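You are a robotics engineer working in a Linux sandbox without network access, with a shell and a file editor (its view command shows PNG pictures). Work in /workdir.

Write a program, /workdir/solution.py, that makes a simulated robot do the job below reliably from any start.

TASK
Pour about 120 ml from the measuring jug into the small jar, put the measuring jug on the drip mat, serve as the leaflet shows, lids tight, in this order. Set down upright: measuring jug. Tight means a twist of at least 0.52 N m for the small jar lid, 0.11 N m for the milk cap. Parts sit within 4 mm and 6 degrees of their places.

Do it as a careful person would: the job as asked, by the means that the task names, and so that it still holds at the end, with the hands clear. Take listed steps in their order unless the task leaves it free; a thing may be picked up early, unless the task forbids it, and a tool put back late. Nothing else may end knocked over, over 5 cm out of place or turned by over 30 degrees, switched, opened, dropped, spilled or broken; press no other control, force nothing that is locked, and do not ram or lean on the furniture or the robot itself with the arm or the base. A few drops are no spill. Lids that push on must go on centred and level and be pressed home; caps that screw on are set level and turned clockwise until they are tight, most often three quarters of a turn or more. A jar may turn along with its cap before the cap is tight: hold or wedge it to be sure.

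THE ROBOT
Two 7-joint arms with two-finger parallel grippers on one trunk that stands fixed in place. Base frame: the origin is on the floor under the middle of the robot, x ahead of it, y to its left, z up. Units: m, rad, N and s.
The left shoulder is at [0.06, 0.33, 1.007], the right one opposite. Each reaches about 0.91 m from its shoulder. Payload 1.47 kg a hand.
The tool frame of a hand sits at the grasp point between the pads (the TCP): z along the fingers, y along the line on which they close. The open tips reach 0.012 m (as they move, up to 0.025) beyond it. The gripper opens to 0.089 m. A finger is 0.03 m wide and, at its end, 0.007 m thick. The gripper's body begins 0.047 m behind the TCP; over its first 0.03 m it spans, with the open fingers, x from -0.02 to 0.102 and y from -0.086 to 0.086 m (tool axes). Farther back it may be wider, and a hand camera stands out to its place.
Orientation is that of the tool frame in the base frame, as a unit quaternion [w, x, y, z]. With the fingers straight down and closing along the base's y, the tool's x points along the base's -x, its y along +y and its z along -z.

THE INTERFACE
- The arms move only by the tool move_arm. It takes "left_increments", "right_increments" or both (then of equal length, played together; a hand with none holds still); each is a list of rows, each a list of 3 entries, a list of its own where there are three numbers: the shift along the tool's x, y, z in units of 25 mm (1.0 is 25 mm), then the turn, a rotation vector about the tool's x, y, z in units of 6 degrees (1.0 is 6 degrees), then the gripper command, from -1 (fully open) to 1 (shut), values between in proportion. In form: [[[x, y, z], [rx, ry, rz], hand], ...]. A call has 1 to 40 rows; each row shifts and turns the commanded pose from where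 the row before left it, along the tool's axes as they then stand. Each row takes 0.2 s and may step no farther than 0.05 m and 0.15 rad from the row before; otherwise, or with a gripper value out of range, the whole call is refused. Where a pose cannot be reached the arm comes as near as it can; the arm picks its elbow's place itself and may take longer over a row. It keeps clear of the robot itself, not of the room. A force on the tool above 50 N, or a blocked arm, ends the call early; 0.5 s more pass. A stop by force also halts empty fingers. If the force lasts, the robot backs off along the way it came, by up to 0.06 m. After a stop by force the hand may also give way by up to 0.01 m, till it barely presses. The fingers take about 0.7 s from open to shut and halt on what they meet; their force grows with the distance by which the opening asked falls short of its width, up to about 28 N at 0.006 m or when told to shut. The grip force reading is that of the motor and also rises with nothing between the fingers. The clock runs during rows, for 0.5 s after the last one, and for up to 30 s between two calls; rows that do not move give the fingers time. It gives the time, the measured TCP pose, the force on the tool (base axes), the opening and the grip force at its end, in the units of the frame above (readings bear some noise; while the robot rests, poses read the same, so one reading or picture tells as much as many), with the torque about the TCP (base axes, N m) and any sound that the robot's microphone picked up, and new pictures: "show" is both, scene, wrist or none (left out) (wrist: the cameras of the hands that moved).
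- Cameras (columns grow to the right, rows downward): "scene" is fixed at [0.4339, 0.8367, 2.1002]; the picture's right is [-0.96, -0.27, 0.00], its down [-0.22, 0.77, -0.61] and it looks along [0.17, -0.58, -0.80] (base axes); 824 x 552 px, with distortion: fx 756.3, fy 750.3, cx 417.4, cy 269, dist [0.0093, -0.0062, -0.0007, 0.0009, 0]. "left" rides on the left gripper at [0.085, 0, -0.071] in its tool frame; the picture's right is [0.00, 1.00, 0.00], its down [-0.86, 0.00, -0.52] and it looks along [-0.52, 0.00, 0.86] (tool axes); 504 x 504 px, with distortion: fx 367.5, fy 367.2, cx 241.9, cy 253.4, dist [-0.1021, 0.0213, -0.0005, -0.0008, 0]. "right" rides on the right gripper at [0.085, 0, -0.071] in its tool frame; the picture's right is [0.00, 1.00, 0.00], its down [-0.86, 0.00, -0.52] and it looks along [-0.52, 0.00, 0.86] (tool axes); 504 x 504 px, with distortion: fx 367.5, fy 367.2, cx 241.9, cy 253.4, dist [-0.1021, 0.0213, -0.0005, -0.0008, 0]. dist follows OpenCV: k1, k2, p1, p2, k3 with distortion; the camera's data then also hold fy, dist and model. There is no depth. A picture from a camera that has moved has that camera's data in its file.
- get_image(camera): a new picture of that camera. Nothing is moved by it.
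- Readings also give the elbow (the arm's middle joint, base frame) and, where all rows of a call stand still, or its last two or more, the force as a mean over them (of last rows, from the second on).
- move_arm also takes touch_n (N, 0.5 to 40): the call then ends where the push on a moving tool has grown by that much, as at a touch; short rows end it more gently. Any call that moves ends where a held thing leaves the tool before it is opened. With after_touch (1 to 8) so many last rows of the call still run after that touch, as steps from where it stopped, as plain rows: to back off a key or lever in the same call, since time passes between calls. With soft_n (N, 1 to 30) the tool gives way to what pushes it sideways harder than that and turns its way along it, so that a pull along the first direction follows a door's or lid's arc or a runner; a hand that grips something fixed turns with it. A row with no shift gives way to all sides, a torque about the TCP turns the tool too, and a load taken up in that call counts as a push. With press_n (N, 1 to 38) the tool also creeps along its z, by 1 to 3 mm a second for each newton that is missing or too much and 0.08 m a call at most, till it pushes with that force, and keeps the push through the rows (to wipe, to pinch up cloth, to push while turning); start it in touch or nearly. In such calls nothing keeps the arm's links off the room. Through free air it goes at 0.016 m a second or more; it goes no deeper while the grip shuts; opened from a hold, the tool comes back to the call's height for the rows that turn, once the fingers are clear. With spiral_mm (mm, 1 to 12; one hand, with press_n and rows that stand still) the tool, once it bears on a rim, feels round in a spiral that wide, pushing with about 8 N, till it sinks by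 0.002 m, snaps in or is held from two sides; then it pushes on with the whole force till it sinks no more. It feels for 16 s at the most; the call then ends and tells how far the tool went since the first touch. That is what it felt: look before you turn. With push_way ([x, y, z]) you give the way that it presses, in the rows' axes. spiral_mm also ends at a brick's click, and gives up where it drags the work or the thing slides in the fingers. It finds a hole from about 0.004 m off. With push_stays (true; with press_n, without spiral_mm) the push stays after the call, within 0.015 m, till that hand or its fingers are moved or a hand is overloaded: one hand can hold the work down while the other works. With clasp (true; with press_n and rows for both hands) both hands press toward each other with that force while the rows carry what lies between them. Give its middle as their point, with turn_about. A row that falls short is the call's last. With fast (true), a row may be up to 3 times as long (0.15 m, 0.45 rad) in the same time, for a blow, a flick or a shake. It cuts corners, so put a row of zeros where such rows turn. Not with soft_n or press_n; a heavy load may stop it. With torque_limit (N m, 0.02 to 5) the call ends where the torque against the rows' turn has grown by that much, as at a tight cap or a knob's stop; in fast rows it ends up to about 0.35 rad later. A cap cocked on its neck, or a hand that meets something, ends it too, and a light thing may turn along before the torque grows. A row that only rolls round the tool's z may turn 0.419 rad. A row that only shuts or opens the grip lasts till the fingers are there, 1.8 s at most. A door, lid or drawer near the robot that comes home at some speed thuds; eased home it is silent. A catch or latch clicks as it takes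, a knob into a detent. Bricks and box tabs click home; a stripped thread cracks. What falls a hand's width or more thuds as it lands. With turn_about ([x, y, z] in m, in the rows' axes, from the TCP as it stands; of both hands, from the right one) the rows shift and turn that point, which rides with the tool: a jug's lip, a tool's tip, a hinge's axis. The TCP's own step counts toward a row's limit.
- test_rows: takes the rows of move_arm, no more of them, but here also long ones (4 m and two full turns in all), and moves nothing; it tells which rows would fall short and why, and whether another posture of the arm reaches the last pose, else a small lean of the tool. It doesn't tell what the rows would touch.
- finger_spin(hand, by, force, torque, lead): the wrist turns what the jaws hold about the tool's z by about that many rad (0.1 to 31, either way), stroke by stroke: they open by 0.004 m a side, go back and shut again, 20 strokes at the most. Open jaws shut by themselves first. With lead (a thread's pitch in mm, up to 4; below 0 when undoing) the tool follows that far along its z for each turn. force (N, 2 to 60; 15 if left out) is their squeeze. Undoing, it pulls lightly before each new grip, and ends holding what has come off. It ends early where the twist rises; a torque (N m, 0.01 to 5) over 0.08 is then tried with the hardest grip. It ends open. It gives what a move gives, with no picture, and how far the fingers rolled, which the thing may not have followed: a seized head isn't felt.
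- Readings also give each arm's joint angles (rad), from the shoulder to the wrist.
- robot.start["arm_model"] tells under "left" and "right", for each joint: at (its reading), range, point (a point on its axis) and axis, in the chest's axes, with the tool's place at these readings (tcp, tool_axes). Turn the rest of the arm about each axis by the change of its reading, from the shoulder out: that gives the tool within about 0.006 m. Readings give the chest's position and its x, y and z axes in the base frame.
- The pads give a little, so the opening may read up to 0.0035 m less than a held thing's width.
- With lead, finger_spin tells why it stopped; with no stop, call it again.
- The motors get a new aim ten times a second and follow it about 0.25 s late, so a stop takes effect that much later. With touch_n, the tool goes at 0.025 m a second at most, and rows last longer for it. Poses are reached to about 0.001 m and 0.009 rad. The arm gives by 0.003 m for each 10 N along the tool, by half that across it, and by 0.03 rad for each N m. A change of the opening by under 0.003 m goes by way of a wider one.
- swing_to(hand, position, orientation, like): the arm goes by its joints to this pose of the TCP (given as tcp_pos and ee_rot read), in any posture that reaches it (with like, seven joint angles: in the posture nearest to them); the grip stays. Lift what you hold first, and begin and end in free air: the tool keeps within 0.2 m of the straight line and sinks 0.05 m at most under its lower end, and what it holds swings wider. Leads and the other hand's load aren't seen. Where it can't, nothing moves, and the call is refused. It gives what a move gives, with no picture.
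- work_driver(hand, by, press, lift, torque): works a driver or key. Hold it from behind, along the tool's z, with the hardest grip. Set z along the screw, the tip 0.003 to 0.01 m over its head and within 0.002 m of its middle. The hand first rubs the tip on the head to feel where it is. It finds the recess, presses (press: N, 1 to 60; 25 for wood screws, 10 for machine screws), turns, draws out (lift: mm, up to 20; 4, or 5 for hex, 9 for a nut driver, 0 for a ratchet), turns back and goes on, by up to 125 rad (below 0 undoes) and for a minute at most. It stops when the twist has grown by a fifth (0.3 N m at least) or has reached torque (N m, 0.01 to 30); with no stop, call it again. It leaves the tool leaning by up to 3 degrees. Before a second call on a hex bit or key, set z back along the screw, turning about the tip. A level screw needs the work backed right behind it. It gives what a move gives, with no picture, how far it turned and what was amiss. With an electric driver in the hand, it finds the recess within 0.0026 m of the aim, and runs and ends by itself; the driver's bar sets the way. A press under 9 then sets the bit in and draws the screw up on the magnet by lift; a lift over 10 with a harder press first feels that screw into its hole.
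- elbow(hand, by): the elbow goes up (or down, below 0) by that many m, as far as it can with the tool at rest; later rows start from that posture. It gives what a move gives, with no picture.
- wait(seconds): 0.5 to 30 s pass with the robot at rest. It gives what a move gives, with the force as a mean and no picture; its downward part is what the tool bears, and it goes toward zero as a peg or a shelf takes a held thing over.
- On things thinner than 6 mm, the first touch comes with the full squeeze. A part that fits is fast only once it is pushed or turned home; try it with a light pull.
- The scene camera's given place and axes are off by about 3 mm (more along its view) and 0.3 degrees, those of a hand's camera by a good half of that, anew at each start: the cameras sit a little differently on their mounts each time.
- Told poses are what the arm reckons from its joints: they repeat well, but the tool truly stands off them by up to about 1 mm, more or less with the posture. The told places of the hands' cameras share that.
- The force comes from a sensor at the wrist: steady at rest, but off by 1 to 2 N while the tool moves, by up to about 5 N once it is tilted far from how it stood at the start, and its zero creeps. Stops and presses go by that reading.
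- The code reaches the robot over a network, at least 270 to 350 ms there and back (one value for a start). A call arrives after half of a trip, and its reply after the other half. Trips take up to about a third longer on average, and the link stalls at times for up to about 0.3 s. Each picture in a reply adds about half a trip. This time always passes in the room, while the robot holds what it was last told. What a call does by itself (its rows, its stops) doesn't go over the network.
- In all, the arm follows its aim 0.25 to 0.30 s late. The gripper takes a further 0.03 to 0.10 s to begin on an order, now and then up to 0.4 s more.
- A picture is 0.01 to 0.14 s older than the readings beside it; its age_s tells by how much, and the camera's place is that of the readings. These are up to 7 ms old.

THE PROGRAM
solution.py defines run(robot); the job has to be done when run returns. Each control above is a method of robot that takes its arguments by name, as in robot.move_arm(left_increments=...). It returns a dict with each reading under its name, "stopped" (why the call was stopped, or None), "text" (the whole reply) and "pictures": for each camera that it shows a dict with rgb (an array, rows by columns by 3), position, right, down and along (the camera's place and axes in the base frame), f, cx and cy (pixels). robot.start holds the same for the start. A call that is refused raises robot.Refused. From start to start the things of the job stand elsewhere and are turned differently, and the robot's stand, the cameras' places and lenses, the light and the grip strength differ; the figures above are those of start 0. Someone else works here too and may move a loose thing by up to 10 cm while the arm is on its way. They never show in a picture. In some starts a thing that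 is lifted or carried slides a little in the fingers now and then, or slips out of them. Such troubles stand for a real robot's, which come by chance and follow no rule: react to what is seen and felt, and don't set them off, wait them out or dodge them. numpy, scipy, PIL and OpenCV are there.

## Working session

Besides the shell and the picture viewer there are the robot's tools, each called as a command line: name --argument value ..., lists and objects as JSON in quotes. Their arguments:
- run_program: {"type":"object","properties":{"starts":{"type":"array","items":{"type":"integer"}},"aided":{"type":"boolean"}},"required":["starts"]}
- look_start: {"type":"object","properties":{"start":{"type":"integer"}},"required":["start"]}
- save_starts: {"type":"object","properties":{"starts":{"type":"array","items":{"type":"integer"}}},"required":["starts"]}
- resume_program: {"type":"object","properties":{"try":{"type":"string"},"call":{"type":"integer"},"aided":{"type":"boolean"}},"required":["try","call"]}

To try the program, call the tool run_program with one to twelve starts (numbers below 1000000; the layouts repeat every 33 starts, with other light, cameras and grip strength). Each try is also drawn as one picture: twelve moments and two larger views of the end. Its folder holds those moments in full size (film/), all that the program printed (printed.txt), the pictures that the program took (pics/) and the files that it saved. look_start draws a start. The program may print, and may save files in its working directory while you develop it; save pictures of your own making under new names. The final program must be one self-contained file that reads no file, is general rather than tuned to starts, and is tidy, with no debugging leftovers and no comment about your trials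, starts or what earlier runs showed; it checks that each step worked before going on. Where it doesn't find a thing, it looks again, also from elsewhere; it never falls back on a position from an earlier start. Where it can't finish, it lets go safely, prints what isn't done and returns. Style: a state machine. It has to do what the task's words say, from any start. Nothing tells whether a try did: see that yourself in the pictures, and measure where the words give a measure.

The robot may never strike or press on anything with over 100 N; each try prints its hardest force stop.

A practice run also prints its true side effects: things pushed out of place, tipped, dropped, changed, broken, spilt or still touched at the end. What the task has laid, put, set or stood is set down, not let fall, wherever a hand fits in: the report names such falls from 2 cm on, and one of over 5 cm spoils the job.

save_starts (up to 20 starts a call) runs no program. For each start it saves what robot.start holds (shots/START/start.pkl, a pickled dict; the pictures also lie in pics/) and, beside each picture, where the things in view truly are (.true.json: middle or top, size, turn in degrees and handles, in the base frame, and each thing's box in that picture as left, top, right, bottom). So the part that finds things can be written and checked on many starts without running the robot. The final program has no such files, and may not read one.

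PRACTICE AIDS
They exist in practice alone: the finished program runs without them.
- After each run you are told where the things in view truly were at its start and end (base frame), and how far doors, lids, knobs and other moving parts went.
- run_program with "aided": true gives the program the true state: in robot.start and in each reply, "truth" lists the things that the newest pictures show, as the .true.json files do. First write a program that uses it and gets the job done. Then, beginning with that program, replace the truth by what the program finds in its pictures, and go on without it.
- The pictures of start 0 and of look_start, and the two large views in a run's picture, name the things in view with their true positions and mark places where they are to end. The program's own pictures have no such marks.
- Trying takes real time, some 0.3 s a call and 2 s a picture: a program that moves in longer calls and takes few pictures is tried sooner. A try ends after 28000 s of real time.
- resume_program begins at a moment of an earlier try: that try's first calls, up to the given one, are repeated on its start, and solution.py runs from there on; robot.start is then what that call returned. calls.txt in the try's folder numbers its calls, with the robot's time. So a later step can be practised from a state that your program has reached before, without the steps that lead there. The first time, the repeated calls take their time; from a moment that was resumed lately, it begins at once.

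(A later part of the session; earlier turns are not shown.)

```bash
cd /workdir && cat src/42_eyes.py
```

```text
# How far a part leans when it has fallen over, and how far it may lean when it is propped up on something.
LIES = {BOTTLE: (90,), VIAL: (90,), CORK: (90, 62), CAP: (90,), STRAW: (90,), STIRRER: (90,), TAG: (90,)}
LEANS = {BOTTLE: (65, 45, 25), VIAL: (65, 45, 25), CAP: (25, 50, 155), LID: (12, 28)}


def camera_pose(data):
    pose = frame(data["position"])
    pose[:3, :3] = np.transpose([data["right"], data["down"], data["along"]])
    return pose


def floor_under(points, thing):
    """The height of what a thing would rest on at each point."""
    heights = np.full(points.shape[:-1], COUNTER)
    for flat, top in (MAT, MAT_FLOOR), (HOLDER, 0.008), (BOARD, BOARD.height):
        if thing not in FLAT and flat.pose is not None:
            heights[distance_to(flat.blocks()[:1], points * (1, 1, 0) + (COUNTER + 0.003) * Z) < 0] = COUNTER + top
    return heights


def stances(thing, foot, rarity):
    """Poses in which a thing can rest on a surface: standing (rarity 0), also fallen (1), also propped up (2)."""
    if thing in FLAT:
        return [frame(foot, turn - 90) for turn in spaced(45 if thing is MAT or rarity else 18, 0.35 / thing.extent)]
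    poses = [] if thing in SOCKETS else [frame(foot)]
    if thing in ((), (CORK,), (CORK, LID, CAP))[rarity]:
        poses.append(turned(frame(foot + thing.height * Z), X, 180))
    lies, leans = LIES.get(thing, ()), LEANS.get(thing, ())
    for lean in ((), leans[:1] if thing in TWISTS else lies, lies + leans)[rarity]:
        sine, cosine = np.sin(np.radians(lean)), np.cos(np.radians(lean))
        middle = max(part[3] * sine + (thing.height / 2 - z) * cosine for part in thing.bulk for z in part[4:6])
        poses += [frame(foot, yaw) @ turned(frame(middle * Z), X, lean) @ frame(-Z * thing.height / 2)
                  for yaw in np.arange(0, 360, min(0.5 / thing.extent, 20))]
    return poses


def berths(thing):
    """The poses that a thing has when it sits in its socket or in its place."""
    base, place = PLACES.get(thing, (None, None))
    poses = [HOLDER.pose @ SOCKETS[thing]] if thing in SOCKETS else []
    if base and base.pose is not None:
        poses += [shifted(base.pose @ place, rise * Z) for rise in {0.0, 0.8 * PROUD.get(thing, 0.0)}]
    return poses


class Eyes:
    """Takes pictures and finds things in them."""

    def __init__(self, robot, arms):
        self.robot, self.arms = robot, arms
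        self.mounts = {arm: inverse(arm.pose) @ camera_pose(robot.start["pictures"][arm.name]) for arm in arms}
        self.mount_errors = {arm: [] for arm in arms}
        self.counter_tones = {arm: [] for arm in arms + [None]}
        self.room = None

    def shoot(self, arm=None):
        """A new picture by a hand's camera, or by the scene camera."""
        name = arm.name if arm else "scene"
        if arm:
            arm.settle()
        return self.develop(self.robot.get_image(camera=name)["pictures"][name], arm)

    def develop(self, data, arm=None):
        picture = Picture(data, arm.pose @ self.mounts[arm] if arm else camera_pose(data), arm)
        if arm:
            self.correct_mount(arm, picture)
        outlines = [other.outline(hand=hand_balls([other.width])) for other in self.arms if other is not arm]
        picture.cover_balls(*(np.concatenate(part) for part in zip(*outlines)))
        if arm:
            picture.cover_fingers(arm.pose, arm.width)
        self.balance(picture, self.counter_tones[arm])
        return picture

    def correct_mount(self, arm, picture):
        """Where the open fingers appear tells how the camera sits on its mount."""
        errors = self.mount_errors[arm]
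        if arm.width > OPEN - 0.0007 and len(errors) < 5:
            finder = Finder(FINGERS, [picture])
            guesses = [shifted(arm.pose, picture.axes[2] * depth) for depth in spaced(0.004, 0.002)]
            guess = finder.scan(guesses, patch_of(0.006, 0.0007, *picture.axes[:2]))[0]
            match = finder.refine(guess, Freedom((3, 3, 3), (0.01, 0.01, 0.01)), arm.pose)
            if match.lines > 0.3:
                errors.append(origin(inverse(arm.pose) @ match.pose))
        if errors:
            picture.eye -= arm.pose[:3, :3] @ np.median(errors, 0)

    def correct_aims(self, pictures, things):
        """Turns the cameras on their mounts until all pictures agree on where some things are."""
        for reach in 8, 6, 4, 3, 2:
            normal = block_diag(np.eye(6) / np.radians(0.1) ** 2, *[RESTING.stiffness] * len(things))
            pull = np.zeros(len(normal))
            for number, thing in enumerate(things, 1):
                for outline in self.finder(thing, pictures).outlines(thing.pose):
                    misses, clarity = outline.misses(reach)
                    tool, first = outline.picture.tool, 3 * self.arms.index(outline.picture.arm)
                    rates = np.zeros((len(misses), len(normal)))
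                    rates[:, first:first + 3] = -outline.rates(origin(tool))[:, 3:] @ tool[:3, :3]
                    rates[:, 6 * number:6 * number + 6] = outline.rates(thing.middle) * (1, 1, 0, 0, 0, 1)
                    weighted = rates.T * clarity * outline.lengths / (30 + 30 * (2 * misses / reach) ** 2)
                    normal, pull = normal + weighted @ rates, pull + weighted @ misses
            turns, *steps = np.linalg.solve(normal, pull).reshape(-1, 2, 3)
            for thing, (shift, turn) in zip(things, steps):
                thing.move_to(shifted(turned(thing.pose, Z, np.degrees(turn[2]), thing.middle), shift))
            for arm, turn in zip(self.arms, turns):
                change = turned(frame(), turn, np.degrees(norm(turn)))
                self.mounts[arm] = change @ self.mounts[arm]
                for picture in (picture for picture in pictures if picture.arm is arm):
                    motion = picture.tool @ change @ inverse(picture.tool)
                    picture.axes, picture.eye = picture.axes @ motion[:3, :3].T, apply(motion, picture.eye)

    def balance(self, picture, known):
        """Colours are judged against that of the bare counter."""
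        room = self.room or Room(WORKSPACE)
        points = room.grid(0.02, 0.02).reshape(-1, 3)
        points = points[picture.shows(points) & (distance_to(room.clutter(), points) > 0.02)]
        if len(points) > 100 or not known:
            known.append(np.median(sample(picture.tones, picture.project(points)), 0))
        picture.counter_tone = np.median(known, 0)

    def finder(self, thing, pictures, look=None):
        poses = {other: other.pose for other in THINGS if other.pose is not None}
        poses.update({arm.held: arm.pose @ arm.hold for arm in self.arms if arm.held})
        return Finder(look or LOOKS[thing], pictures,
                      [(SCREENS[other], pose) for other, pose in poses.items() if other is not thing])

    def blobs(self, thing, pictures, near=None):
        """Points of the counter where the pictures show a thing's main colour, the clearest first."""
        room, step = self.room or Room(WORKSPACE), 0.004
        height, size_x, size_y, colour = LOOKS[thing].core
        points = room.grid(step, 0.0)
        points[..., 2] = floor_under(points, thing) + height * MM
        distances = 0 if near is None else norm((points - near)[..., :2])
        background = np.zeros(points.shape) + BARE
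        for flat in (BOARD, HOLDER) if thing not in FLAT else ():
            background[distance_to(flat.blocks(), points * (1, 1, 0) + COUNTER * Z) < 0.025] = LOOKS[flat].core[3]
        votes, count = np.zeros(points.shape[:2]), 0.5
        for picture in pictures:
            shown = picture.shows(points) & (distances < STRAY + thing.extent + 0.02)
            votes[shown] += distinctness(picture.colours(points[shown]), colour, background[shown])
            count = count + shown
        size = np.array([size_y, size_x]) * MM / step
        inner, outer = (cv2.blur(votes / count, np.ceil(span).astype(int).tolist()) for span in (size, size + 6))
        score = (inner - 0.8 * outer) * (distances < STRAY)
        if self.room:
            score *= 0.25 + distance_to(room.fixed, points) / 0.16
            score[:5] = score[distance_to(room.clutter(thing, *FLAT), points) < 0] = 0
        found, least = [], max(0.15 * score.max(), 0.02)
        while len(found) < 8 and score.max() > least:
            found.append(points.reshape(-1, 3)[np.argmax(score)])
            score[norm(points - found[-1]) < 0.035] = 0
        return found

    def leads(self, thing, pictures, near):
        """Where to look for a thing and in how rare a stance: by its colour first, then where colour does not tell."""
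        blobs = self.blobs(thing, pictures, near) if LOOKS[thing].core else []
        if near is not None:
            around = sorted(near + patch_of(STRAY, 0.04), key=lambda point: norm(point - near))
            return [(2, point) for point in blobs[:3]] + [(0, point) for point in around if thing not in FLAT]
        if thing in FLAT:
            return [(0, point) for point in blobs[:3]] + [(1, point) for point in blobs[:1]]
        along_holder = [apply(HOLDER.pose, (x, y, 0.03)) for x in spaced(0.21, 0.035) for y in (-0.02, 0.02)]
        return [(0, point) for point in blobs] + [(1, point) for point in blobs[:4]] + [
            (0, point) for point in along_holder]

    def find(self, thing, pictures, near=None):
        """Searches the counter, or more thoroughly the part of it round a point; returns the best match or None."""
        matches = [self.settle_on(thing, pictures, pose) for pose in berths(thing)]
        shifts = patch_of(0.04, 0.004) if thing.extent > 0.075 else patch_of(0.012 + thing.extent / 2.5, 0.003)
        for rarity, point in self.leads(thing, pictures, near):
            if matches and max(match.quality for match in matches) > CERTAIN:
                break
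            views = sorted((picture for picture in pictures if picture.shows(point + patch_of(0.02, 0.02)).any()),
                           key=lambda picture: norm(picture.eye - point) / picture.focal[0])
            finder = self.finder(thing, pictures if thing in FLAT else views[:3])
            for floor in np.unique(floor_under(point + patch_of(0.012, 0.012), thing)):
                poses = stances(thing, np.append(point[:2], floor), rarity)
                for pose in finder.scan(poses[:1], shifts) + finder.scan(poses[1:], shifts)[:4]:
                    propped = round(lean_of(pose)) in LEANS.get(thing, ())
                    match = finder.refine(pose, LEANING if propped else RESTING)
                    if not propped or 10 < lean_of(match.pose) % 90 < 82:
                        matches.append(self.finder(thing, pictures).match(match.pose))
        best = max((match for match in matches if match.quality > LIKELY and self.has_room(thing, match.pose)),
                   key=lambda match: match.evidence, default=None)
        if best and thing in HANDLES:
            self.turn_to_handle(thing, best, pictures, 180, 0)
        if best and thing in TWISTS:
            self.turn_to_mouth(thing, best, pictures)
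        return best

    def has_room(self, thing, pose):
        """Whether a thing could have a pose without being inside another one."""
        if thing in FLAT or lean_of(pose) < 4:
            return True
        middle = apply(pose, Z * thing.height / 2)
        return middle[2] > COUNTER and distance_to(self.room.clutter(thing), middle) > 0

    def settle_on(self, thing, pictures, pose):
        """The best match of a thing's body close to a pose; garnish may lean in its place on the board."""
        finder = self.finder(thing, pictures)
        if thing in SOCKETS and apart(pose, BOARD.pose @ PLACES[thing][1]) < 0.005:
            pivot = apply(pose, 0.01 * Z)
            upright = frame(pivot - 0.01 * Z, yaw_of(pose))
            leans = [turned(upright, way, norm(way), pivot) for way in patch_of(4.5, 0.75)]
            guess = finder.scan(leans, patch_of(0.001, 0.001))[0]
            return finder.refine(guess, Freedom((1, 1, 0.3), (1, 1, 1), pivot=pivot))
        match = finder.refine(pose)
        guess = finder.scan([pose], patch_of(0.012, 0.0015))[0]
        if apart(guess, match.pose) > 0.0015:
            match = max(match, finder.refine(guess), key=lambda option: option.quality)
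        return match

    def track(self, thing, pictures, pose):
        """The best match of a thing that is believed to have a pose."""
        match = self.settle_on(thing, pictures, pose)
        if thing in HANDLES:
            match.pose = frame(origin(match.pose), yaw_of(pose))
            self.turn_to_handle(thing, match, pictures, 15, HANDLE_SEEN)
        if thing in TWISTS and not thing.base:
            self.turn_to_mouth(thing, match, pictures)
        ray, shift = unit(origin(pose) + thing.height / 2 * Z - pictures[0].eye), origin(match.pose) - origin(pose)
        if thing in FLAT and match.length < 200 and norm(shift) < 0.01:
            match.pose = pose
        elif len(pictures) == 1 and norm(shift) < 0.01:
            # One view from low down tells little about the distance.
            away = direction(heading_of(ray))
            match.pose = shifted(match.pose, min(2 * ray[2] ** 2 - 1, 0) * (shift @ away) * away)
        return match

    def turn_to_handle(self, thing, match, pictures, reach, trust):
        """Turns a match so that its handle is where the pictures show it; trust favours the present way."""
        handle, vessel = HANDLES[thing]
        finder = self.finder(thing, [view for view in pictures if view.shows(origin(match.pose) + 0.06 * Z)], handle)
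        yaws = spaced(reach, 1.0 + reach / 360)
        scores = trust * np.exp(-(yaws / 10) ** 2)
        for i, yaw in enumerate(yaws):
            for outline in finder.outlines(match.pose @ frame(yaw=yaw)):
                points = outline.points[:, None]
                rays = points + unit(points - outline.picture.eye) * spaced(0.12, 0.005)[:, None]
                clear = ~vessel.contains(apply(inverse(match.pose), rays), 0.0).any(1)
                merit = outline.sharpness() - 0.1 if thing is JUG else outline.glassiness() - 0.03
                scores[i] += merit[clear] @ outline.lengths[clear]
        best = yaws[np.argmax(scores)]
        match.pose = match.pose @ frame(yaw=best)
        match.handle_seen = scores.max() > HANDLE_SEEN + 1.3 * scores[abs(wrap(yaws - best)) > 15].max(initial=0)

    @staticmethod
    def turn_to_mouth(lid, match, pictures):
        """Turns a match of a lid or cap over if the wrong side is hollow; that side is darker within its rim."""
        radius, vote = LOOKS[lid].profile[0, 0], 0.0
        for picture in pictures:
            sight = picture.eye - origin(match.pose)
            facing = unit(sight) @ match.pose[:3, 2]
            rings = apply(match.pose, np.multiply.outer((radius - 0.0017, radius - 0.0048), direction(ALL_ROUND))
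                          + (facing > 0) * lid.height * Z)
            rings = rings[:, picture.shows(rings).all(0)]
            if abs(facing) > 0.3 and norm(sight) < 0.3 and rings.shape[1] > 12:
                rim, within = np.log(np.ptp(sample(picture.rgb, picture.project(rings)) ** 2, axis=2) + 100).mean(1) / 2
                vote += facing * (rim - within - 0.17) - 0.03 * abs(facing)
        if vote > 0:
            match.pose = turned(match.pose, match.pose[:3, 0], 180, apply(match.pose, lid.height / 2 * Z))

    def in_hand(self, arm, pictures):
        """The pose of the held thing in the tool frame; it may have slid down or swung between the pads."""
        finder, tool = self.finder(arm.held, pictures), arm.pose
        expected = tool @ arm.hold
        pads, level = apply(expected, arm.grasp.point), frame(yaw=heading_of(tool[:3, 1]) - 90)[:3, :3]
        match, *slid = (finder.refine(shifted(expected, -drop * Z), Freedom((1, 0.4, 1), (0.3, 0.5, 0.7), level, pads))
                        for drop in (0, 0.003, 0.006, 0.009))
        match = max([match] + slid, key=lambda option: option.lines + 0.06 * (option is match))
        # From the hand itself a swing shows clearly only on the jug when it hangs by its handle.
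        dangles = arm.held is JUG and arm.grasp.width < JUG.radius
        plausible = 0.6 if len(pictures) > 1 else 0.47 if dangles else 0.2 if arm.held is JUG else LIKELY
        for reach, swings, swivel in (0.012, spaced(18, 2), 0), (0.02, spaced(39, 3), 21 * dangles):
            if match.lines > plausible and (swivel or not dangles):
                break
            guesses = [turned(turned(expected, expected[:3, 2], turn, pads), tool[:3, 1], swing, pads)
                       for swing, turn in itertools.product(swings, spaced(swivel, 3))]
            guess = finder.scan(guesses, patch_of(reach, reach / 8, tool[:3, 0], tool[:3, 2]))[0]
            swung = finder.refine(guess, Freedom((5, 0.7, 5), (2, 5, 2), level, pads))
            if swung.lines > max(match.lines + 0.07, LIKELY):
                match = swung
        return inverse(tool) @ match.pose

    @staticmethod
    def surfaces(picture):
        """For each of FILLINGS, how clearly a picture from the side shows the surface of a dark drink in the jar."""
        sides = 0.031 * direction(heading_of(JAR.middle - picture.eye) + np.add.outer((0, 180), spaced(55, 2.5)))
        points = origin(JAR.pose) + sides + (JAR_FLOOR + FILLINGS[:, None, None, None] / JAR_ML_PER_M) * Z
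        above, below = (picture.colours(points + rise * Z)[..., 2] for rise in (0.0015, -0.0015))
        shown = picture.shows(points + 0.002 * Z) & picture.shows(points - 0.002 * Z)
        steps = np.maximum(np.percentile((above - below) * shown, 45, axis=2), 0).sum(1)
        return np.convolve(steps, np.ones(9) / 9, "same")
```

```bash
cd /workdir && sed -n 330,620p src/45_skills.py
```

```text
    def seize(self, thing, choices):
        """Takes hold of a thing in the first of the ways that an arm can get to; returns that arm."""
        for choice in choices[:6]:
            arm = choice.arm
            self.park(arm.other)
            if self.travel(arm, choice.plan.first):
                self.close_on(arm, thing, choice.grasp, choice.plan.stroke[1])
                arm.take(thing, choice.grasp)
                return arm
        raise Setback(f"no hand can get at the {thing.name}")

    def pick(self, thing, choices):
        arm = self.seize(thing, choices)
        self.lift(arm)
        return arm

    def lift(self, arm):
        arm.way_out = HOVER * Z
        arm.withdraw()
        arm.check_grip()
        if arm.held is JUG:
            self.look_in_hand(arm)

    def look_in_hand(self, arm, *pictures):
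        """Sees how the held thing sits in the fingers; returns the hand's own picture."""
        picture = self.eyes.shoot(arm)
        arm.check_grip()
        before, arm.hold = arm.hold, self.eyes.in_hand(arm, [picture, *pictures])
        if norm(turn_between(before, arm.hold)) > 0.2:
            arm.grasp.cost += 2
            arm.attempts = max(arm.attempts, 1)
            raise Setback(f"the {arm.held.name} has swung in the fingers")
        return picture

    def look_across(self, arm, base):
        """The other hand's picture, if it can take one, of the held part from the side; it is lined up on the base."""
        middle, side = apply(arm.pose @ arm.hold, arm.held.height / 3 * Z), heading_of(arm.pose[:3, 1])
        holder = arm.outline(hand=hand_balls([arm.width])[:len(PALM_BALLS)])
        plans = cheapest(plan for heading in (side, side + 180)
                         for plan in self.view_plans(arm.other, middle, 0.23, 32, heading, holder))
        if arm.other.held or not any(self.travel(arm.other, plan.first) for plan in plans[:4]):
            return []
        arm.other.grip(OPEN)
        picture = self.eyes.shoot(arm.other)
        self.park(arm.other)
        match = self.eyes.settle_on(base, [picture], base.pose)
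        picture.eye -= apply(match.pose @ inverse(base.pose), middle) - middle
        return [picture] if match.lines > LIKELY else []

    @staticmethod
    def lower(arm, goal):
        """Lowers the tool until what it holds bears on something; tells how far above the goal that is."""
        for _ in range(4):
            before = arm.pose[2, 3]
            reply = arm.probe(shifted(arm.pose, (goal[2, 3] - 0.005 - before) * Z), step=0.002, touch_n=4)
            short = arm.pose[2, 3] - goal[2, 3]
            if not reply["stopped"] or short < 0.001 or before - arm.pose[2, 3] < 0.001:
                break
        arm.check_grip()
        return short

    def release(self, arm, base=None):
        """Lets go of what the hand holds, draws back and sees that the thing stays."""
        thing, pose = arm.held, arm.pose @ arm.hold
        if thing is STIRRER:
            arm.grip(arm.width + 0.002)
        arm.grip(arm.grasp.opening)
        if lean_of(pose) < 15:
            pose = frame(origin(pose), yaw_of(pose))
        if base is BOARD:
            pose[2, 3] = COUNTER + PLACES[thing][1][2, 3]
        elif base in (None, MAT, HOLDER):
            pose[2, 3] = floor_under(origin(pose), thing) + (lean_of(pose) > 45) * thing.radius
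        thing.pose, thing.base = pose, base
        arm.held, arm.way_out = None, -APPROACH * arm.pose[:3, 2]
        arm.withdraw()
        self.sight(thing, self.eyes.shoot(arm))

    def place_plans(self, arm, targets, base=None):
        """Plans to put the held thing at one of the targets and draw back, the best first."""
        targets = [target for target in arm.held.alike(targets) if abs(target[2, :3] @ arm.hold[1, :3]) < 0.2]
        tools = [shifted(np.reshape(targets, (-1, 4, 4)) @ tool, 0.002 * Z) for tool in landing(arm)]
        plans = arm.rate(np.stack([shifted(tools[0], HOVER * Z), *tools, backed(tools[-1], APPROACH)], 1),
                         hand_balls([arm.grasp.opening, arm.grasp.width]), self.room.blocks(base not in FLAT and base))
        for plan in plans:
            plan.target = targets[plan.index]
        return plans

    def hover(self, arm, targets, base):
        """Brings the held thing over one of the targets; returns that target as seen from there."""
        target = self.go(arm, self.place_plans(arm, targets, base), f"put the {arm.held.name} down").target
        picture = self.look_in_hand(arm)
        if base:
            place = inverse(base.pose) @ target
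            self.sight(base, picture)
            target = base.pose @ place
        return target

    def set_down(self, arm, targets, base=None):
        """Puts the held thing down at one of the targets."""
        goal, *roll = self.hover(arm, targets, base) @ np.array(landing(arm))
        leeway = 0.02 if roll else 0.01
        arm.way_out = HOVER * Z
        arm.move(shifted(goal, (leeway + 0.002) * Z), step=0.01)
        short = self.lower(arm, goal)
        if short > leeway:
            raise Setback(f"the {arm.held.name} met something on its way down")
        if roll:
            arm.probe(*shifted(np.array(roll), (short + 0.001) * Z), turn=0.05, touch_n=10)
        self.release(arm, base)

    def insert(self, arm, base, place):
        """Lowers the held part into a place and lets go of it; a second attempt begins with a look from the side."""
        part, again = arm.held, arm.attempts > 0
        arm.attempts += 1
        target = self.hover(arm, [base.pose @ place], base)
        depth = base.height - place[2, 3]
        side_views = self.look_across(arm, base) if again else []
        if side_views:
            self.look_in_hand(arm, *side_views)
        arm.way_out = HOVER * Z
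        arm.move(shifted(target @ inverse(arm.hold), (depth + 0.008) * Z), step=0.008)
        self.sight(base, self.eyes.shoot(arm) if side_views else self.look_in_hand(arm))
        goal = shifted(arm.pose, origin(base.pose @ place) - origin(arm.pose @ arm.hold))
        for offset in FEELERS[:None if again else 7]:
            above = shifted(goal, offset + (depth + 0.003) * Z)
            for _ in range(2):
                if norm((origin(arm.pose) - origin(above))[:2]) > 0.0003:
                    arm.move(above, step=0.004)
                    arm.settle()
            short = self.lower(arm, goal)
            if short < (depth + PROUD.get(part, 0)) / 2:
                self.release(arm, base)
                return
            arm.move(shifted(arm.pose, 0.004 * Z), step=0.004)
            goal = shifted(goal, max(short - depth, 0) * Z)
        raise Setback(f"the {part.name} did not go into its place")

    def straighten(self, part):
        """Stands garnish upright that leans in its hole."""
        arm = self.seize(part, self.choices(part, GRASPS[part], [part.pose]))
        pose = arm.pose @ arm.hold
        arm.move(turned(arm.pose, np.cross(pose[:3, 2], Z), lean_of(pose), apply(pose, 0.011 * Z)), turn=0.02)
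        arm.settle()
        self.release(arm, BOARD)

    def bare_spots(self, thing, near, count):
        """Spots where a thing can be put down for a while."""
        return self.room.free_spots(thing.radius + 0.025, near, [(self.left.model.shoulder, 0.63)], thing)[:count]

    @staticmethod
    def grasps_of(part):
        return GRASPS[part] if part.upright else (FLIPPED if lean_of(part.pose) > 120 else FALLEN).get(part, [])

    def rearrange(self, part, toll):
        """Stands a part on a bare spot. Where that saves more than toll, it is only laid the right way for that."""
        options = []
        for count in 3, 12:
            spots = self.bare_spots(part, part.middle, count)
            if lean_of(part.pose) < 120:
                targets = [frame(spot) for spot in spots]
                options.append((self.choices(part, self.grasps_of(part), targets), targets, 0))
            if lean_of(part.pose) > 45:
                poses = part.alike(lying(part, spots))
                plans = cheapest(plan for arm in self.arms
                                 for plan in self.grasp_plans(arm, poses, FALLEN[part], self.room.blocks(part)))
                targets = [plan.pose for plan in plans if plan.cost < plans[0].cost + 1.5]
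                choices = self.choices(part, self.grasps_of(part) + ACROSS.get(part, []), targets)
                options.append((choices, targets, toll))
            ways = [(choices[0].cost + detour, choices, targets) for choices, targets, detour in options if choices]
            if ways:
                _, choices, targets = min(ways, key=lambda way: way[0])
                self.set_down(self.pick(part, choices), targets)
                if not part.upright:
                    self.locate(part, glimpsed=True)
                return
        raise Setback(f"no hand can get at the {part.name}")

    def fetch(self, part):
        """Picks a part up so that it can go to its place, after rearranging it if need be; returns the arm."""
        base, place = PLACES[part]
        for toll in 5, 20, 20, 20:
            if part.upright or part in SOCKETS:
                choices = self.choices(part, self.grasps_of(part), [base.pose @ place], [base not in FLAT and base])
                if choices or part in SOCKETS:
                    return self.pick(part, choices)
            self.rearrange(part, toll)
        raise Setback(f"no hand can take the {part.name} to its place")

    # Screwing

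    def twist_plans(self, arm, lid, centre, sense, other, sweeps=tuple(SWEEPS)):
        """Plans to grip a lid and turn it (sense 1: anticlockwise) as far as the arm can in one go."""
        options = list(itertools.product(TWISTS[lid], ALL_ROUND))
        seat = frame(centre - (lid.height / 2 + SINKING) * Z)
        blocks = self.room.blocks(lid, PLACES[lid][0], lid is LID and CLOSED_JAR)
        found = []
        for sweep in sweeps:
            if found and found[0].cost < SWEEPS[sweep] + 1:
                break
            strokes = [[seat @ frame(yaw=yaw + sense * angle) @ grasp.tool for angle in np.linspace(0, sweep, 6)]
                       for grasp, yaw in options]
            strokes = [[shifted(poses[0], HOVER * Z), *poses, shifted(poses[-1], HOVER * Z)] for poses in strokes]
            plans = arm.rate(strokes, hand_balls([TWISTS[lid][0].opening]), blocks,
                             [grasp.cost + SWEEPS[sweep] for grasp, _ in options], other, breadth=50)
            for plan in plans:
                plan.grasp, plan.sweep, plan.centre = options[plan.index][0], sense * sweep, centre
            found = cheapest(found + plans)
        return found

    def come_to_twist(self, thing, sense, holder=None):
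        """Brings a hand over a lid, or over the closed jar, ready to turn it."""
        lid = CAP if thing is CAP else LID
        top = (thing.height - lid.height / 2) * Z
        if holder:
            plans = self.twist_plans(holder.other, lid, apply(thing.pose, top), sense, None)
        else:
            plans = cheapest(plan for arm in self.arms for plan in
                             self.twist_plans(arm, lid, apply(thing.pose, top), sense, self.resting(arm.other)))
        if not plans:
            raise Setback(f"no hand can turn the {lid.name}")
        arm = plans[0].arm
        if not holder:
            self.park(arm.other)
        plan = self.go(arm, [plan for plan in plans if plan.arm is arm], f"the {lid.name}")
        arm.grip(plan.grasp.opening)
        self.sight(thing, self.eyes.shoot(arm))
        twist = Twist(arm, thing, plan, apply(thing.pose, top))
        arm.move(shifted(twist.start, 0.03 * Z))
        return twist

    def hold_plans(self, jar, sense, yaws):
        """Ways to hold the jar by its handle, pointing one of some ways, while the other hand turns the lid."""
        place, options = origin(jar), list(itertools.product(JAR_BY_HANDLE, yaws))
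        tools = np.array([frame(place, yaw) @ grasp.tool for grasp, yaw in options])
        strokes = np.stack([backed(tools, APPROACH), tools], 1)
        costs = [grasp.cost + np.sqrt(abs(wrap(yaw - yaw_of(jar)))) / 10 for grasp, yaw in options]
        hand, blocks = hand_balls([JAR_BY_HANDLE[0].opening, JAR_BY_HANDLE[0].width]), self.room.blocks(CLOSED_JAR)
        found = []
        for sweep, arm in itertools.product((70, 30), self.arms):
            twists = self.twist_plans(arm, LID, place + 0.098 * Z, sense, self.resting(arm.other), [sweep])
            for twist in varied(twists, 6):
                if found and found[0].cost < twist.cost + 2:
                    break
                space = twist.space(hand_balls([twist.grasp.opening]), self.rests[arm])
                for plan in arm.other.rate(strokes, hand, blocks, costs, space, breadth=20):
                    plan.cost += twist.cost
                    plan.grasp, plan.yaw = options[plan.index]
                    found = cheapest(found + [plan])
        return found

    def turn_jar(self, turn):
        """Turns the closed jar on the spot, by its lid."""
        jar, yaw = CLOSED_JAR, yaw_of(CLOSED_JAR.pose)
        twist = self.come_to_twist(jar, np.sign(turn))
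        angle = twist.sense * (turn + wrap(yaw - yaw_of(jar.pose)))
        strokes = int(abs(angle) / twist.sweep) + 1
        for _ in range(strokes):
            twist.grip(0.004)
            before = twist.angle
            twist.turn(angle / strokes)
            twist.arm.settle()
            jar.move_to(turned(jar.pose, Z, twist.sense * (twist.angle - before)))
        twist.leave()
        self.sight(jar, self.eyes.shoot(twist.arm))

    def hold_jar(self, sense):
        """Turns the closed jar's handle toward a hand, which takes it; returns that arm, or None if out of reach.

        A lid that is yet to be tightened takes the jar along only clockwise.
        """
        jar, yaw = CLOSED_JAR, yaw_of(CLOSED_JAR.pose)
        arcs = [np.linspace(0, turn, 40) + yaw for turn in (spaced(165, 15) if sense > 0 else range(0, -360, -15))]
        yaws = [arc[-1] for arc in arcs if arc[0] == arc[-1] or distance_to(
            self.room.clutter(jar, *FLAT), origin(jar.pose) + 0.02 * Z + 0.055 * direction(arc)).min() > 0.012]
        plans = self.hold_plans(jar.pose, sense, yaws)
        if plans and plans[0].yaw != yaw:
            self.turn_jar(plans[0].yaw - yaw)
            plans = self.hold_plans(jar.pose, sense, [yaw_of(jar.pose)])
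        if not plans:
            return None
        arm = plans[0].arm
        self.park(arm.other)
        plans = [plan for plan in plans if plan.arm is arm and plan.yaw == plans[0].yaw]
        plan = self.go(arm, plans, "the jar's handle")
        self.close_on(arm, jar, plan.grasp, plan.stroke[1])
        return arm
```

```bash
cd /workdir && cat src/50_job.py
```

```text
# ------------------------------------------------------------------------------------------------ the job

PORTION = 120
SPOUT = np.array([-0.051, 0, 0.122])
# The spout's way while the jug tips: the tilt, how far it stays short of the jar's axis, its height over the rim.
POUR_PATH = np.array([(0, 0.045, 0.105), (30, 0.026, 0.05), (55, 0.011, 0.024), (70, 0.007, 0.016), (88, 0.006, 0.012)])
# Nothing runs out up to this tilt; later the jug gives so many ml for one more degree, at some tilts.
DRY_TILT = 42
YIELD = ((70, 74, 78, 84), (10, 7, 4.5, 3))
# The torques that the closures are given, well above those that count as tight.
LID_TORQUE, CAP_TORQUE, LEAST_CAP_TORQUE = 0.72, 0.155, 0.13
# The torque at which a closure is snug; if that comes before it has made the given angle, it is cocked.
THREADS = {LID: (0.12, 110), CAP: (0.08, 200)}
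RETRIES = 9


def pouring(jar, heading, tilt):
    """The jug's pose when it is tipped toward heading over a jar that stands at a point."""
    short, height = (np.interp(tilt, POUR_PATH[:, 0], POUR_PATH[:, k]) for k in (1, 2))
    lip = frame(jar + (JAR.height + height) * Z - short * direction(heading), heading + 180)
    return turned(lip, lip[:3, 1], -tilt) @ frame(-SPOUT)


class Job(Skills):
    """The state machine. Each state does one step, checks it, and names the next state."""

    def __init__(self, robot):
        super().__init__(robot)
        self.undone = ["pouring", "jug on the mat"] + [part.name for part in PARTS]
        self.doubts = []
        self.entries, self.wound = Counter(), Counter()
        self.poured, self.tilt = 0.0, 55.0

    def run(self):
        state, setbacks = self.survey, 0
        while state and self.entries[state] <= RETRIES:
            self.entries[state] += 1
            self.left.whim = self.right.whim = np.clip(0.6 * (setbacks - 1), 0, 2)
            try:
                if setbacks:
                    self.recover(setbacks)
                state, setbacks = state(), 0
                self.confirmed.clear()
            except (Setback, self.robot.Refused) as setback:
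                print(f"{state.__name__}: {setback}")
                setbacks += 1
                if isinstance(setback, Astray) and setback.thing not in self.doubts:
                    self.doubts.append(setback.thing)
        self.stand_down()
        print("Not done: " + ", ".join(self.undone) if self.undone else "The order is served.")

    def done(self, step):
        self.undone = [other for other in self.undone if other != step]

    # Setbacks

    def free_hands(self):
        """Gets both hands clear; a thing that is still held stays in its hand."""
        for arm in self.arms:
            try:
                arm.check_grip()
            except Setback:
                arm.held.pose = frame(origin(arm.pose @ arm.hold) * (1, 1, 0) + COUNTER * Z)
                arm.grasp.cost += 1
                self.doubts.append(arm.held)
                arm.held = None
            if not arm.held and arm.opening == 0:
                arm.grip(min(arm.width + 0.02, OPEN))
        for arm in self.arms:
            arm.withdraw()

    def recover(self, setbacks):
        """Finds what is in doubt; when setbacks keep coming, looks over the whole counter again."""
        self.free_hands()
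        if setbacks % 3 == 0 and not self.doubts and MAT.pose is not None:
            self.room.headroom = HEADROOM
            pictures = self.overview()
            for thing in (thing for thing in THINGS if thing.pose is not None):
                match = self.eyes.track(thing, pictures, thing.pose)
                if match.length > 100 and (match.quality < LIKELY or apart(match.pose, thing.pose) > 0.005):
                    self.doubts.append(thing)
        while self.doubts:
            thing, before = self.doubts[0], self.doubts[0].pose
            self.confirmed.discard(thing)
            self.locate(thing)
            if thing.has_pose(before):
                self.confirmed.add(thing)
            self.doubts.pop(0)
        if self.room:
            self.room.headroom = 0.0

    def put_aside(self, arm):
        """Stands the held thing in its socket or on a bare spot; if the hand cannot do that, it is laid down."""
        thing = arm.held
        if thing in SOCKETS:
            self.insert(arm, HOLDER, SOCKETS[thing])
            return
        spots = self.bare_spots(thing, origin(arm.pose @ arm.hold), 8)
        targets = [frame(spot, yaw) for spot in spots for yaw in (ALL_ROUND if thing in HANDLES else (0,))
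                   if self.has_room(thing, frame(spot, yaw))]
        self.set_down(arm, lying(thing, spots) if thing in ACROSS and not self.place_plans(arm, targets) else targets)

    def let_go(self, arm):
        """The last resort: lowers the load at the side of the counter until it bears on something."""
        self.leave_the_way(arm)
        arm.probe(shifted(arm.pose, (COUNTER - arm.pose[2, 3]) * Z), step=0.005, touch_n=4)
        self.release(arm)

    def stand_down(self):
        """Puts down whatever is still held and takes the hands away."""
        for arm, step in itertools.product(self.arms if self.room else (), (self.put_aside, self.let_go, self.park)):
            self.room.headroom = 0.0
            try:
                self.free_hands()
                if arm.held or step == self.park:
                    step(arm)
            except (Setback, self.robot.Refused) as setback:
                print(f"standing down: {setback}")

    def has_room(self, thing, pose):
        """Whether a vessel's handle would be clear of other things."""
        return thing not in HANDLES or distance_to(self.room.clutter(thing), apply(pose, (0.06, 0, 0.025))) > 0.025

    # Getting ready to pour

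    def survey(self):
        """Finds the board, by which the room is known, and then everything else."""
        eyes = self.eyes
        pictures = [eyes.shoot(arm) for arm in self.arms]
        if not self.room:
            board = eyes.find(BOARD, pictures + [eyes.shoot()])
            if not board:
                for arm in self.arms:
                    arm.move(shifted(arm.pose, (0.0, 0.04 * arm.model.side, 0.01)))
                raise Setback("the serving board is not in sight")
            BOARD.pose = board.pose
            self.room = eyes.room = Room(origin(BOARD.pose))
        self.room.headroom = HEADROOM
        pictures += self.overview()
        unsure = []
        for thing in (thing for thing in THINGS if thing not in (JAR, LID)):
            match = eyes.find(thing, pictures)
            if not match and thing is not COLLAR:
                pictures = pictures[:8] + self.overview(self.left.random.uniform(-60, 60))
                match = eyes.find(thing, pictures)
                if not match:
                    raise Setback(f"the {thing.name} is not in sight")
            thing.pose, thing.base = match and match.pose, HOLDER if thing in SOCKETS else None
            if thing is MAT:
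                eyes.correct_aims(pictures, FLAT)
            if thing is not COLLAR and not (match.quality > SURE and match.handle_seen and thing.upright):
                unsure.append(thing)
        for thing in sorted(unsure, key=lambda thing: thing.pose[1, 3]):
            self.locate(thing, glimpsed=True)
        self.room.headroom = 0.0
        return self.stage_jar

    def watched_pour(self, arm, spot, hold):
        """The best plan to tip the jug over a jar at a spot, with plans for the other hand to watch; or None."""
        strokes = [[pouring(spot, heading, tilt) @ inverse(hold) for tilt in POUR_PATH[:, 0]] for heading in ALL_ROUND]
        hand = np.concatenate([hand_balls([JUG_BY_HANDLE[0].width]), JUG.balls(hold)])
        for plan in arm.rate(strokes, hand, self.room.blocks(JUG, JAR, CLOSED_JAR), 0.0, self.resting(arm.other))[:5]:
            plan.views = self.view_plans(arm.other, spot + 0.055 * Z, 0.22, 20, None, plan.space(hand))
            if plan.views:
                return plan
        return None

    def stage_jar(self):
        """Stands the jar where two hands can turn its lid and, while it is empty, the jug can be tipped over it."""
        jar = CLOSED_JAR if CLOSED_JAR.pose is not None or self.holding(CLOSED_JAR) else JAR
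        filled = "jug on the mat" not in self.undone
        if self.holding(jar):
            self.put_aside(self.holding(jar))
        within = [(self.left.model.shoulder, 0.575), (self.right.model.shoulder, 0.86)]
        found = []
        for number, spot in enumerate(self.room.free_spots(0.048, origin(jar.pose), within, jar)[:14]):
            targets = [frame(spot, yaw) for yaw in ALL_ROUND if self.has_room(jar, frame(spot, yaw))]
            pour = targets and (filled or self.watched_pour(self.left, spot, inverse(JUG_BY_HANDLE[1].tool)))
            holds = pour and self.hold_plans(frame(spot, -90), -1 if filled else 1, list(map(yaw_of, targets)))
            for options, extra in (([frame(spot, holds[0].yaw)], 0), (targets, 2)) if holds else ():
                choices = self.choices(jar, GRASPS[jar], options)
                if choices:
                    cost = holds[0].cost + choices[0].cost + extra + (0 if filled else pour.cost)
                    found.append((cost, options, choices))
                    break
            found.sort(key=lambda option: option[0])
            if found and found[0][0] < 9 + 1.5 * number:
                break
        if not found:
            raise Setback("there is no room to work on the jar")
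        _, targets, choices = found[0]
        self.set_down(self.pick(jar, choices), targets)
        return self.take_jug if jar is JAR else self.tighten_lid if filled else self.open_jar

    def open_jar(self):
        """One hand holds the jar by its handle; the other undoes the lid until a light pull lifts it."""
        if CLOSED_JAR.pose is None:
            return self.lay_lid_aside
        holder = self.hold_jar(1)
        if not holder:
            return self.stage_jar
        twist = self.come_to_twist(CLOSED_JAR, 1, holder)
        arm, loosened = twist.arm, 0
        for _ in range(4 + int(500 / twist.sweep)):
            rise = min(loosened, 300) / 360 * 0.004
            twist.grip(rise + 0.0095 if loosened else 0.0)
            if loosened:
                twist.turn(twist.sweep, lead=0.003)
            else:
                twist.break_loose()
            if twist.resistance < 0.3:
                loosened += twist.angle
            hold = inverse(arm.pose) @ frame(twist.centre + (rise - LID.height / 2) * Z)
            if loosened > 200 and not arm.probe(shifted(arm.pose, 0.012 * Z), step=0.002, touch_n=4)["stopped"]:
                JAR.pose, LID.pose, CLOSED_JAR.pose = CLOSED_JAR.pose, arm.pose @ hold, None
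                arm.take(LID, twist.grasp)
                self.lift(arm)
                holder.grip(JAR_BY_HANDLE[0].opening)
                holder.withdraw()
                self.sight(JAR, self.eyes.shoot(holder))
                return self.lay_lid_aside
        raise Astray(CLOSED_JAR, "its lid does not come off")

    def lay_lid_aside(self):
        arm = self.holding(LID)
        if arm:
            self.park(arm.other)
            spots = self.room.free_spots(0.05, BOARD.middle + (-0.2, 0.15, 0), [(arm.model.shoulder, 0.63)])
            self.set_down(arm, [frame(spot) for spot in spots if norm(spot - origin(JAR.pose)) > 0.15][:3])
        return self.take_jug

    @staticmethod
    def on_mat():
        return [MAT.pose @ frame(MAT_FLOOR * Z, yaw) for yaw in ALL_ROUND]

    def jug_choices(self, targets, kinds=JUG_ANYHOW):
        return cheapest(choice for options in kinds for choice in self.choices(JUG, options, targets))

    def take_jug(self):
        """Takes the jug by its handle; if that points the wrong way, the jug is first stood elsewhere."""
        if self.holding(JUG):
            self.put_aside(self.holding(JUG))
        spot, choices = origin(JAR.pose), []
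        for choice in self.jug_choices(self.on_mat(), (JUG_BY_HANDLE, JUG_ASKEW)):
            plan = len(choices) < 5 and self.watched_pour(choice.arm, spot, inverse(choice.grasp.tool))
            if plan:
                choice.cost += plan.cost
                choices.append(choice)
        if choices:
            self.pick(JUG, cheapest(choices))
            return self.pour
        return self.stage_jug

    def stage_jug(self):
        """Stands the jug where a hand that can pour gets at its handle."""
        if self.holding(JUG):
            return self.take_jug
        spots = self.room.free_spots(0.055, origin(JUG.pose), [(self.left.model.shoulder, 0.85)], JUG)[:25]
        poses = [frame(spot, yaw) for spot in spots for yaw in ALL_ROUND if self.has_room(JUG, frame(spot, yaw))]
        for options, arm in itertools.product((JUG_BY_HANDLE, JUG_ASKEW[1::3]), self.arms):
            fit = [grasp for grasp in options if self.watched_pour(arm, origin(JAR.pose), inverse(grasp.tool))]
            targets = [plan.pose for plan in self.grasp_plans(arm, poses, fit, self.room.blocks(JUG)) if plan.cost < 4]
            choices = self.jug_choices(targets)
            if choices:
                self.set_down(self.pick(JUG, choices), targets)
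                return self.take_jug
        return self.stage_jar

    # Pouring

    def pour(self):
        """Tips the jug little by little while the other hand's camera reads the level in the jar."""
        arm = self.holding(JUG)
        plan = arm and lean_of(arm.pose @ arm.hold) < ASKEW and self.watched_pour(arm, origin(JAR.pose), arm.hold)
        if not plan:
            return self.take_jug
        self.park(arm.other)
        self.go(arm, [plan], "the jar")
        self.look_in_hand(arm)
        self.go(arm.other, plan.views, "watch the jar")
        arm.other.grip(OPEN)
        from_the_side = self.eyes.shoot(arm.other)
        self.sight(JAR, from_the_side)
        backdrop = self.eyes.surfaces(from_the_side) * (abs(FILLINGS - self.poured) > 10)

        def tipped(tilts):
            return [pouring(origin(JAR.pose), ALL_ROUND[plan.index], tilt) @ inverse(arm.hold) for tilt in tilts]

        def read_level(seconds, most):
            arm.call("wait", seconds=seconds)
            clarity = self.eyes.surfaces(self.eyes.shoot(arm.other)) - backdrop
            clarity *= (FILLINGS > self.poured - 15) & (FILLINGS < most)
            if clarity.max() > 0.18:
                self.poured = FILLINGS[np.argmax(clarity)]
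            elif self.poured > 30 or self.tilt > 73:
                raise Setback("the level in the jar cannot be seen")

        try:
            arm.move(*tipped([0, 30, DRY_TILT]), turn=0.07)
            self.look_in_hand(arm)
            arm.move(*tipped([DRY_TILT, 55, self.tilt]), step=0.008, turn=0.04)
            while self.poured < PORTION - 3 and self.tilt < POUR_PATH[-1, 0]:
                step = np.clip(0.8 * (PORTION - self.poured) / np.interp(self.tilt, *YIELD), 0.5, 4)
                self.tilt += step
                arm.move(*tipped([self.tilt]), turn=0.012)
                read_level(1.0 + 3.0 * (self.poured > 0), self.poured + 12 * step + 25)
                if self.poured >= PORTION - 3:
                    read_level(5.0, self.poured + 10)
        finally:
            arm.move(*tipped([tilt for tilt in POUR_PATH[::-1, 0] if tilt <= lean_of(arm.pose @ arm.hold)]), turn=0.09)
        if abs(self.poured - PORTION) < 12:
            self.done("pouring")
        return self.put_jug_on_mat

    def jug_is_on_mat(self):
        return not self.holding(JUG) and apart(JUG.pose, MAT.pose) < 0.015

    def put_jug_on_mat(self):
        if not self.jug_is_on_mat():
            arm = self.holding(JUG) or self.pick(JUG, self.jug_choices(self.on_mat()))
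            self.park(arm.other)
            self.set_down(arm, self.on_mat(), MAT)
            return self.put_jug_on_mat
        self.done("jug on the mat")
        return self.seat_jar if JAR.name in self.undone else self.inspect

    # Serving

    @staticmethod
    def in_place(part):
        base, place = PLACES[part]
        return part.pose is not None and lean_of(part.pose) < 6 and norm(
            (origin(part.pose) - origin(base.pose @ place)) * (1, 1, 0.4)) < 0.0045

    def may_offer_again(self, arm):
        """Whether the held part is worth another attempt at its place, or had better be gripped anew."""
        part, (base, place) = arm.held, PLACES[arm.held]
        hopeful = arm.attempts < 4 if part in SOCKETS else arm.attempts < 2 and arm.grasp in GRASPS[part]
        return hopeful and self.place_plans(arm, [base.pose @ place], base)

    def seat(self, part):
        """Brings a part to its place and lets go of it there, unless it is there already."""
        if not self.in_place(part):
            arm = self.holding(part)
            if arm and not self.may_offer_again(arm):
                self.put_aside(arm)
            arm = self.holding(part) or self.fetch(part)
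            self.park(arm.other)
            self.wound[part], arm.sounds = 0, ""
            self.insert(arm, *PLACES[part])
            if not self.in_place(part):
                raise Astray(part, "it does not sit in its place")

    def seat_jar(self):
        self.seat(JAR)
        return self.fit_lid

    def wind(self, lid):
        """Winds a closure down, pressing so that its vessel stays put, until it is snug; the hand keeps hold of it."""
        (base, place), (snug, least) = PLACES[lid], THREADS[lid]
        twist = self.come_to_twist(lid, -1)
        drop, stops = lid.pose[2, 3] - (base.pose @ place)[2, 3], 0
        while self.wound[lid] < 3.5 * least and not (stops and self.wound[lid] > least):
            if stops == 3:
                twist.turn(-twist.angle)
                for _ in range(int(self.wound.pop(lid) / twist.sweep) + 1):
                    twist.turn_back()
                raise Astray(lid, "it sits cocked")
            twist.grip(-min(self.wound[lid] / 360 * 0.003, drop))
            stops = stops + 1 if twist.turn(twist.sweep, press_n=12, torque_limit=snug) else 0
            self.wound[lid] += twist.angle
        twist.home = -drop
        lid.pose = shifted(lid.pose, -drop * Z)
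        return twist

    def fit_lid(self):
        if CLOSED_JAR.pose is None:
            self.seat(LID)
            twist = self.wind(LID)
            CLOSED_JAR.pose, CLOSED_JAR.base, JAR.pose, LID.pose = JAR.pose, BOARD, None, None
            twist.leave()
        return self.tighten_lid

    def tighten_lid(self):
        """One hand holds the jar by its handle while the other turns the lid until the wrist feels it tight.

        If that does not work on the board, it is done where there is more room.
        """
        self.locate(CLOSED_JAR, glimpsed=True)
        holder = (CLOSED_JAR.base is not BOARD or self.entries[self.tighten_lid] < 4) and self.hold_jar(-1)
        if not holder:
            return self.stage_jar
        twist = self.come_to_twist(CLOSED_JAR, -1, holder)
        for _ in range(2 + int(300 / twist.sweep)):
            twist.grip()
            twist.turn(twist.sweep - 8, pace=2, torque_limit=0.8 * LID_TORQUE)
            while twist.resistance < LID_TORQUE and twist.angle < twist.sweep - 3:
                twist.turn(3, pace=1.5)
            if twist.resistance >= LID_TORQUE:
                twist.leave()
                holder.grip(JAR_BY_HANDLE[0].opening)
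                holder.withdraw()
                self.done(LID.name)
                return self.face_handle
        raise Astray(CLOSED_JAR, "its lid does not get tight")

    def face_handle(self):
        """Turns the jar until its handle points as in the leaflet."""
        self.seat(CLOSED_JAR)
        for _ in range(3):
            self.locate(CLOSED_JAR, glimpsed=True)
            turn = yaw_of(inverse(CLOSED_JAR.pose) @ BOARD.pose @ PLACES[JAR][1])
            if abs(turn) < 2.5:
                self.done(JAR.name)
                return self.seat_bottle
            self.turn_jar(turn)
        raise Setback("the jar's handle does not point the right way")

    def seat_bottle(self):
        self.seat(BOTTLE)
        self.done(BOTTLE.name)
        return self.fit_cap

    def fit_cap(self):
        """Screws the cap on; a firm push keeps the bottle from turning until the wrist has twice felt it tight."""
        if CAP.name not in self.undone:
            return self.seat_vial
        self.seat(CAP)
        twist = self.wind(CAP)
        torques = [0.0]
        for enough in np.linspace(CAP_TORQUE, LEAST_CAP_TORQUE, 4):
            torques = sorted(torques + twist.bear_down())
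            if torques[-2] >= enough:
                break
        twist.leave()
        self.sight(CAP, self.eyes.shoot(twist.arm))
        if torques[-2] < LEAST_CAP_TORQUE:
            raise Setback(f"the milk cap took only {torques[-2]:.2f} N m")
        self.done(CAP.name)
        return self.seat_vial

    def seat_vial(self):
        self.seat(VIAL)
        self.done(VIAL.name)
        return self.fit_cork

    def fit_cork(self):
        """Sets the cork in the vial; if it is not heard to snap in, it is pressed home."""
        self.seat(CORK)
        if not any("snap" in arm.sounds or "click" in arm.sounds for arm in self.arms) and CORK.name in self.undone:
            self.press_cork()
        self.done(CORK.name)
        return self.seat_straw

    def press_cork(self):
        """Presses on the cork with the shut finger tips."""
        top = apply(CORK.pose, CORK.height * Z)
        options = list(itertools.product(ALL_ROUND, (90, 80, 70)))
        tools = np.array([backed(tool_pose(top + 0.012 * np.cos(np.radians(pitch)) * Z, heading, pitch), tip_reach(0))
                          for heading, pitch in options])
        for arm in sorted(self.arms, key=lambda arm: norm(origin(arm.pose) - top)):
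            plans = arm.rate(np.stack([shifted(tools, HOVER * Z), shifted(tools, -0.01 * Z)], 1), hand_balls([0, 0.04]),
                             self.room.blocks(CORK, VIAL), [(90 - pitch) / 5 for _, pitch in options],
                             self.resting(arm.other))
            if plans:
                break
        self.park(arm.other)
        tool = tools[self.go(arm, plans, "the cork").index]
        arm.grip(0)
        arm.way_out = HOVER * Z
        arm.move(shifted(tool, 0.008 * Z))
        self.lower(arm, tool)
        arm.stay(8, press_n=28, push_way=(-arm.pose[2, :3]).tolist())
        arm.withdraw()
        arm.grip(0.05)
        CORK.pose = VIAL.pose @ PLACES[CORK][1]
        self.sight(CORK, self.eyes.shoot(arm))

    def seat_straw(self):
        self.seat(STRAW)
        self.done(STRAW.name)
        return self.seat_stirrer

    def seat_stirrer(self):
        self.seat(STIRRER)
        for _ in range(3):
            if lean_of(STIRRER.pose) > 2:
                self.straighten(STIRRER)
        self.done(STIRRER.name)
        return self.seat_tag

    def seat_tag(self):
        self.seat(TAG)
        self.done(TAG.name)
        return self.inspect

    def inspect(self):
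        """Has a last look at the mat and the board, and goes back to whatever is no longer right."""
        picture = self.look_at(JUG.middle, 0.3, 58)
        for thing in MAT, JUG:
            self.sight(thing, picture)
        if not self.jug_is_on_mat():
            self.undone.append("jug on the mat")
            return self.put_jug_on_mat
        pictures = [self.look_at(BOARD.middle + 0.04 * Z, 0.34, 52, turn) for turn in (-30, 30)]
        self.sight(BOARD, *pictures)
        for part, state in ((CLOSED_JAR, self.face_handle), (BOTTLE, self.seat_bottle), (CAP, self.fit_cap),
                            (VIAL, self.seat_vial), (CORK, self.fit_cork), (STRAW, self.seat_straw),
                            (STIRRER, self.seat_stirrer), (TAG, self.seat_tag)):
            self.sight(part, *pictures)
            if not self.in_place(part):
                self.undone.append((JAR if part is CLOSED_JAR else part).name)
                return state
        return None


def run(robot):
    Job(robot).run()
```

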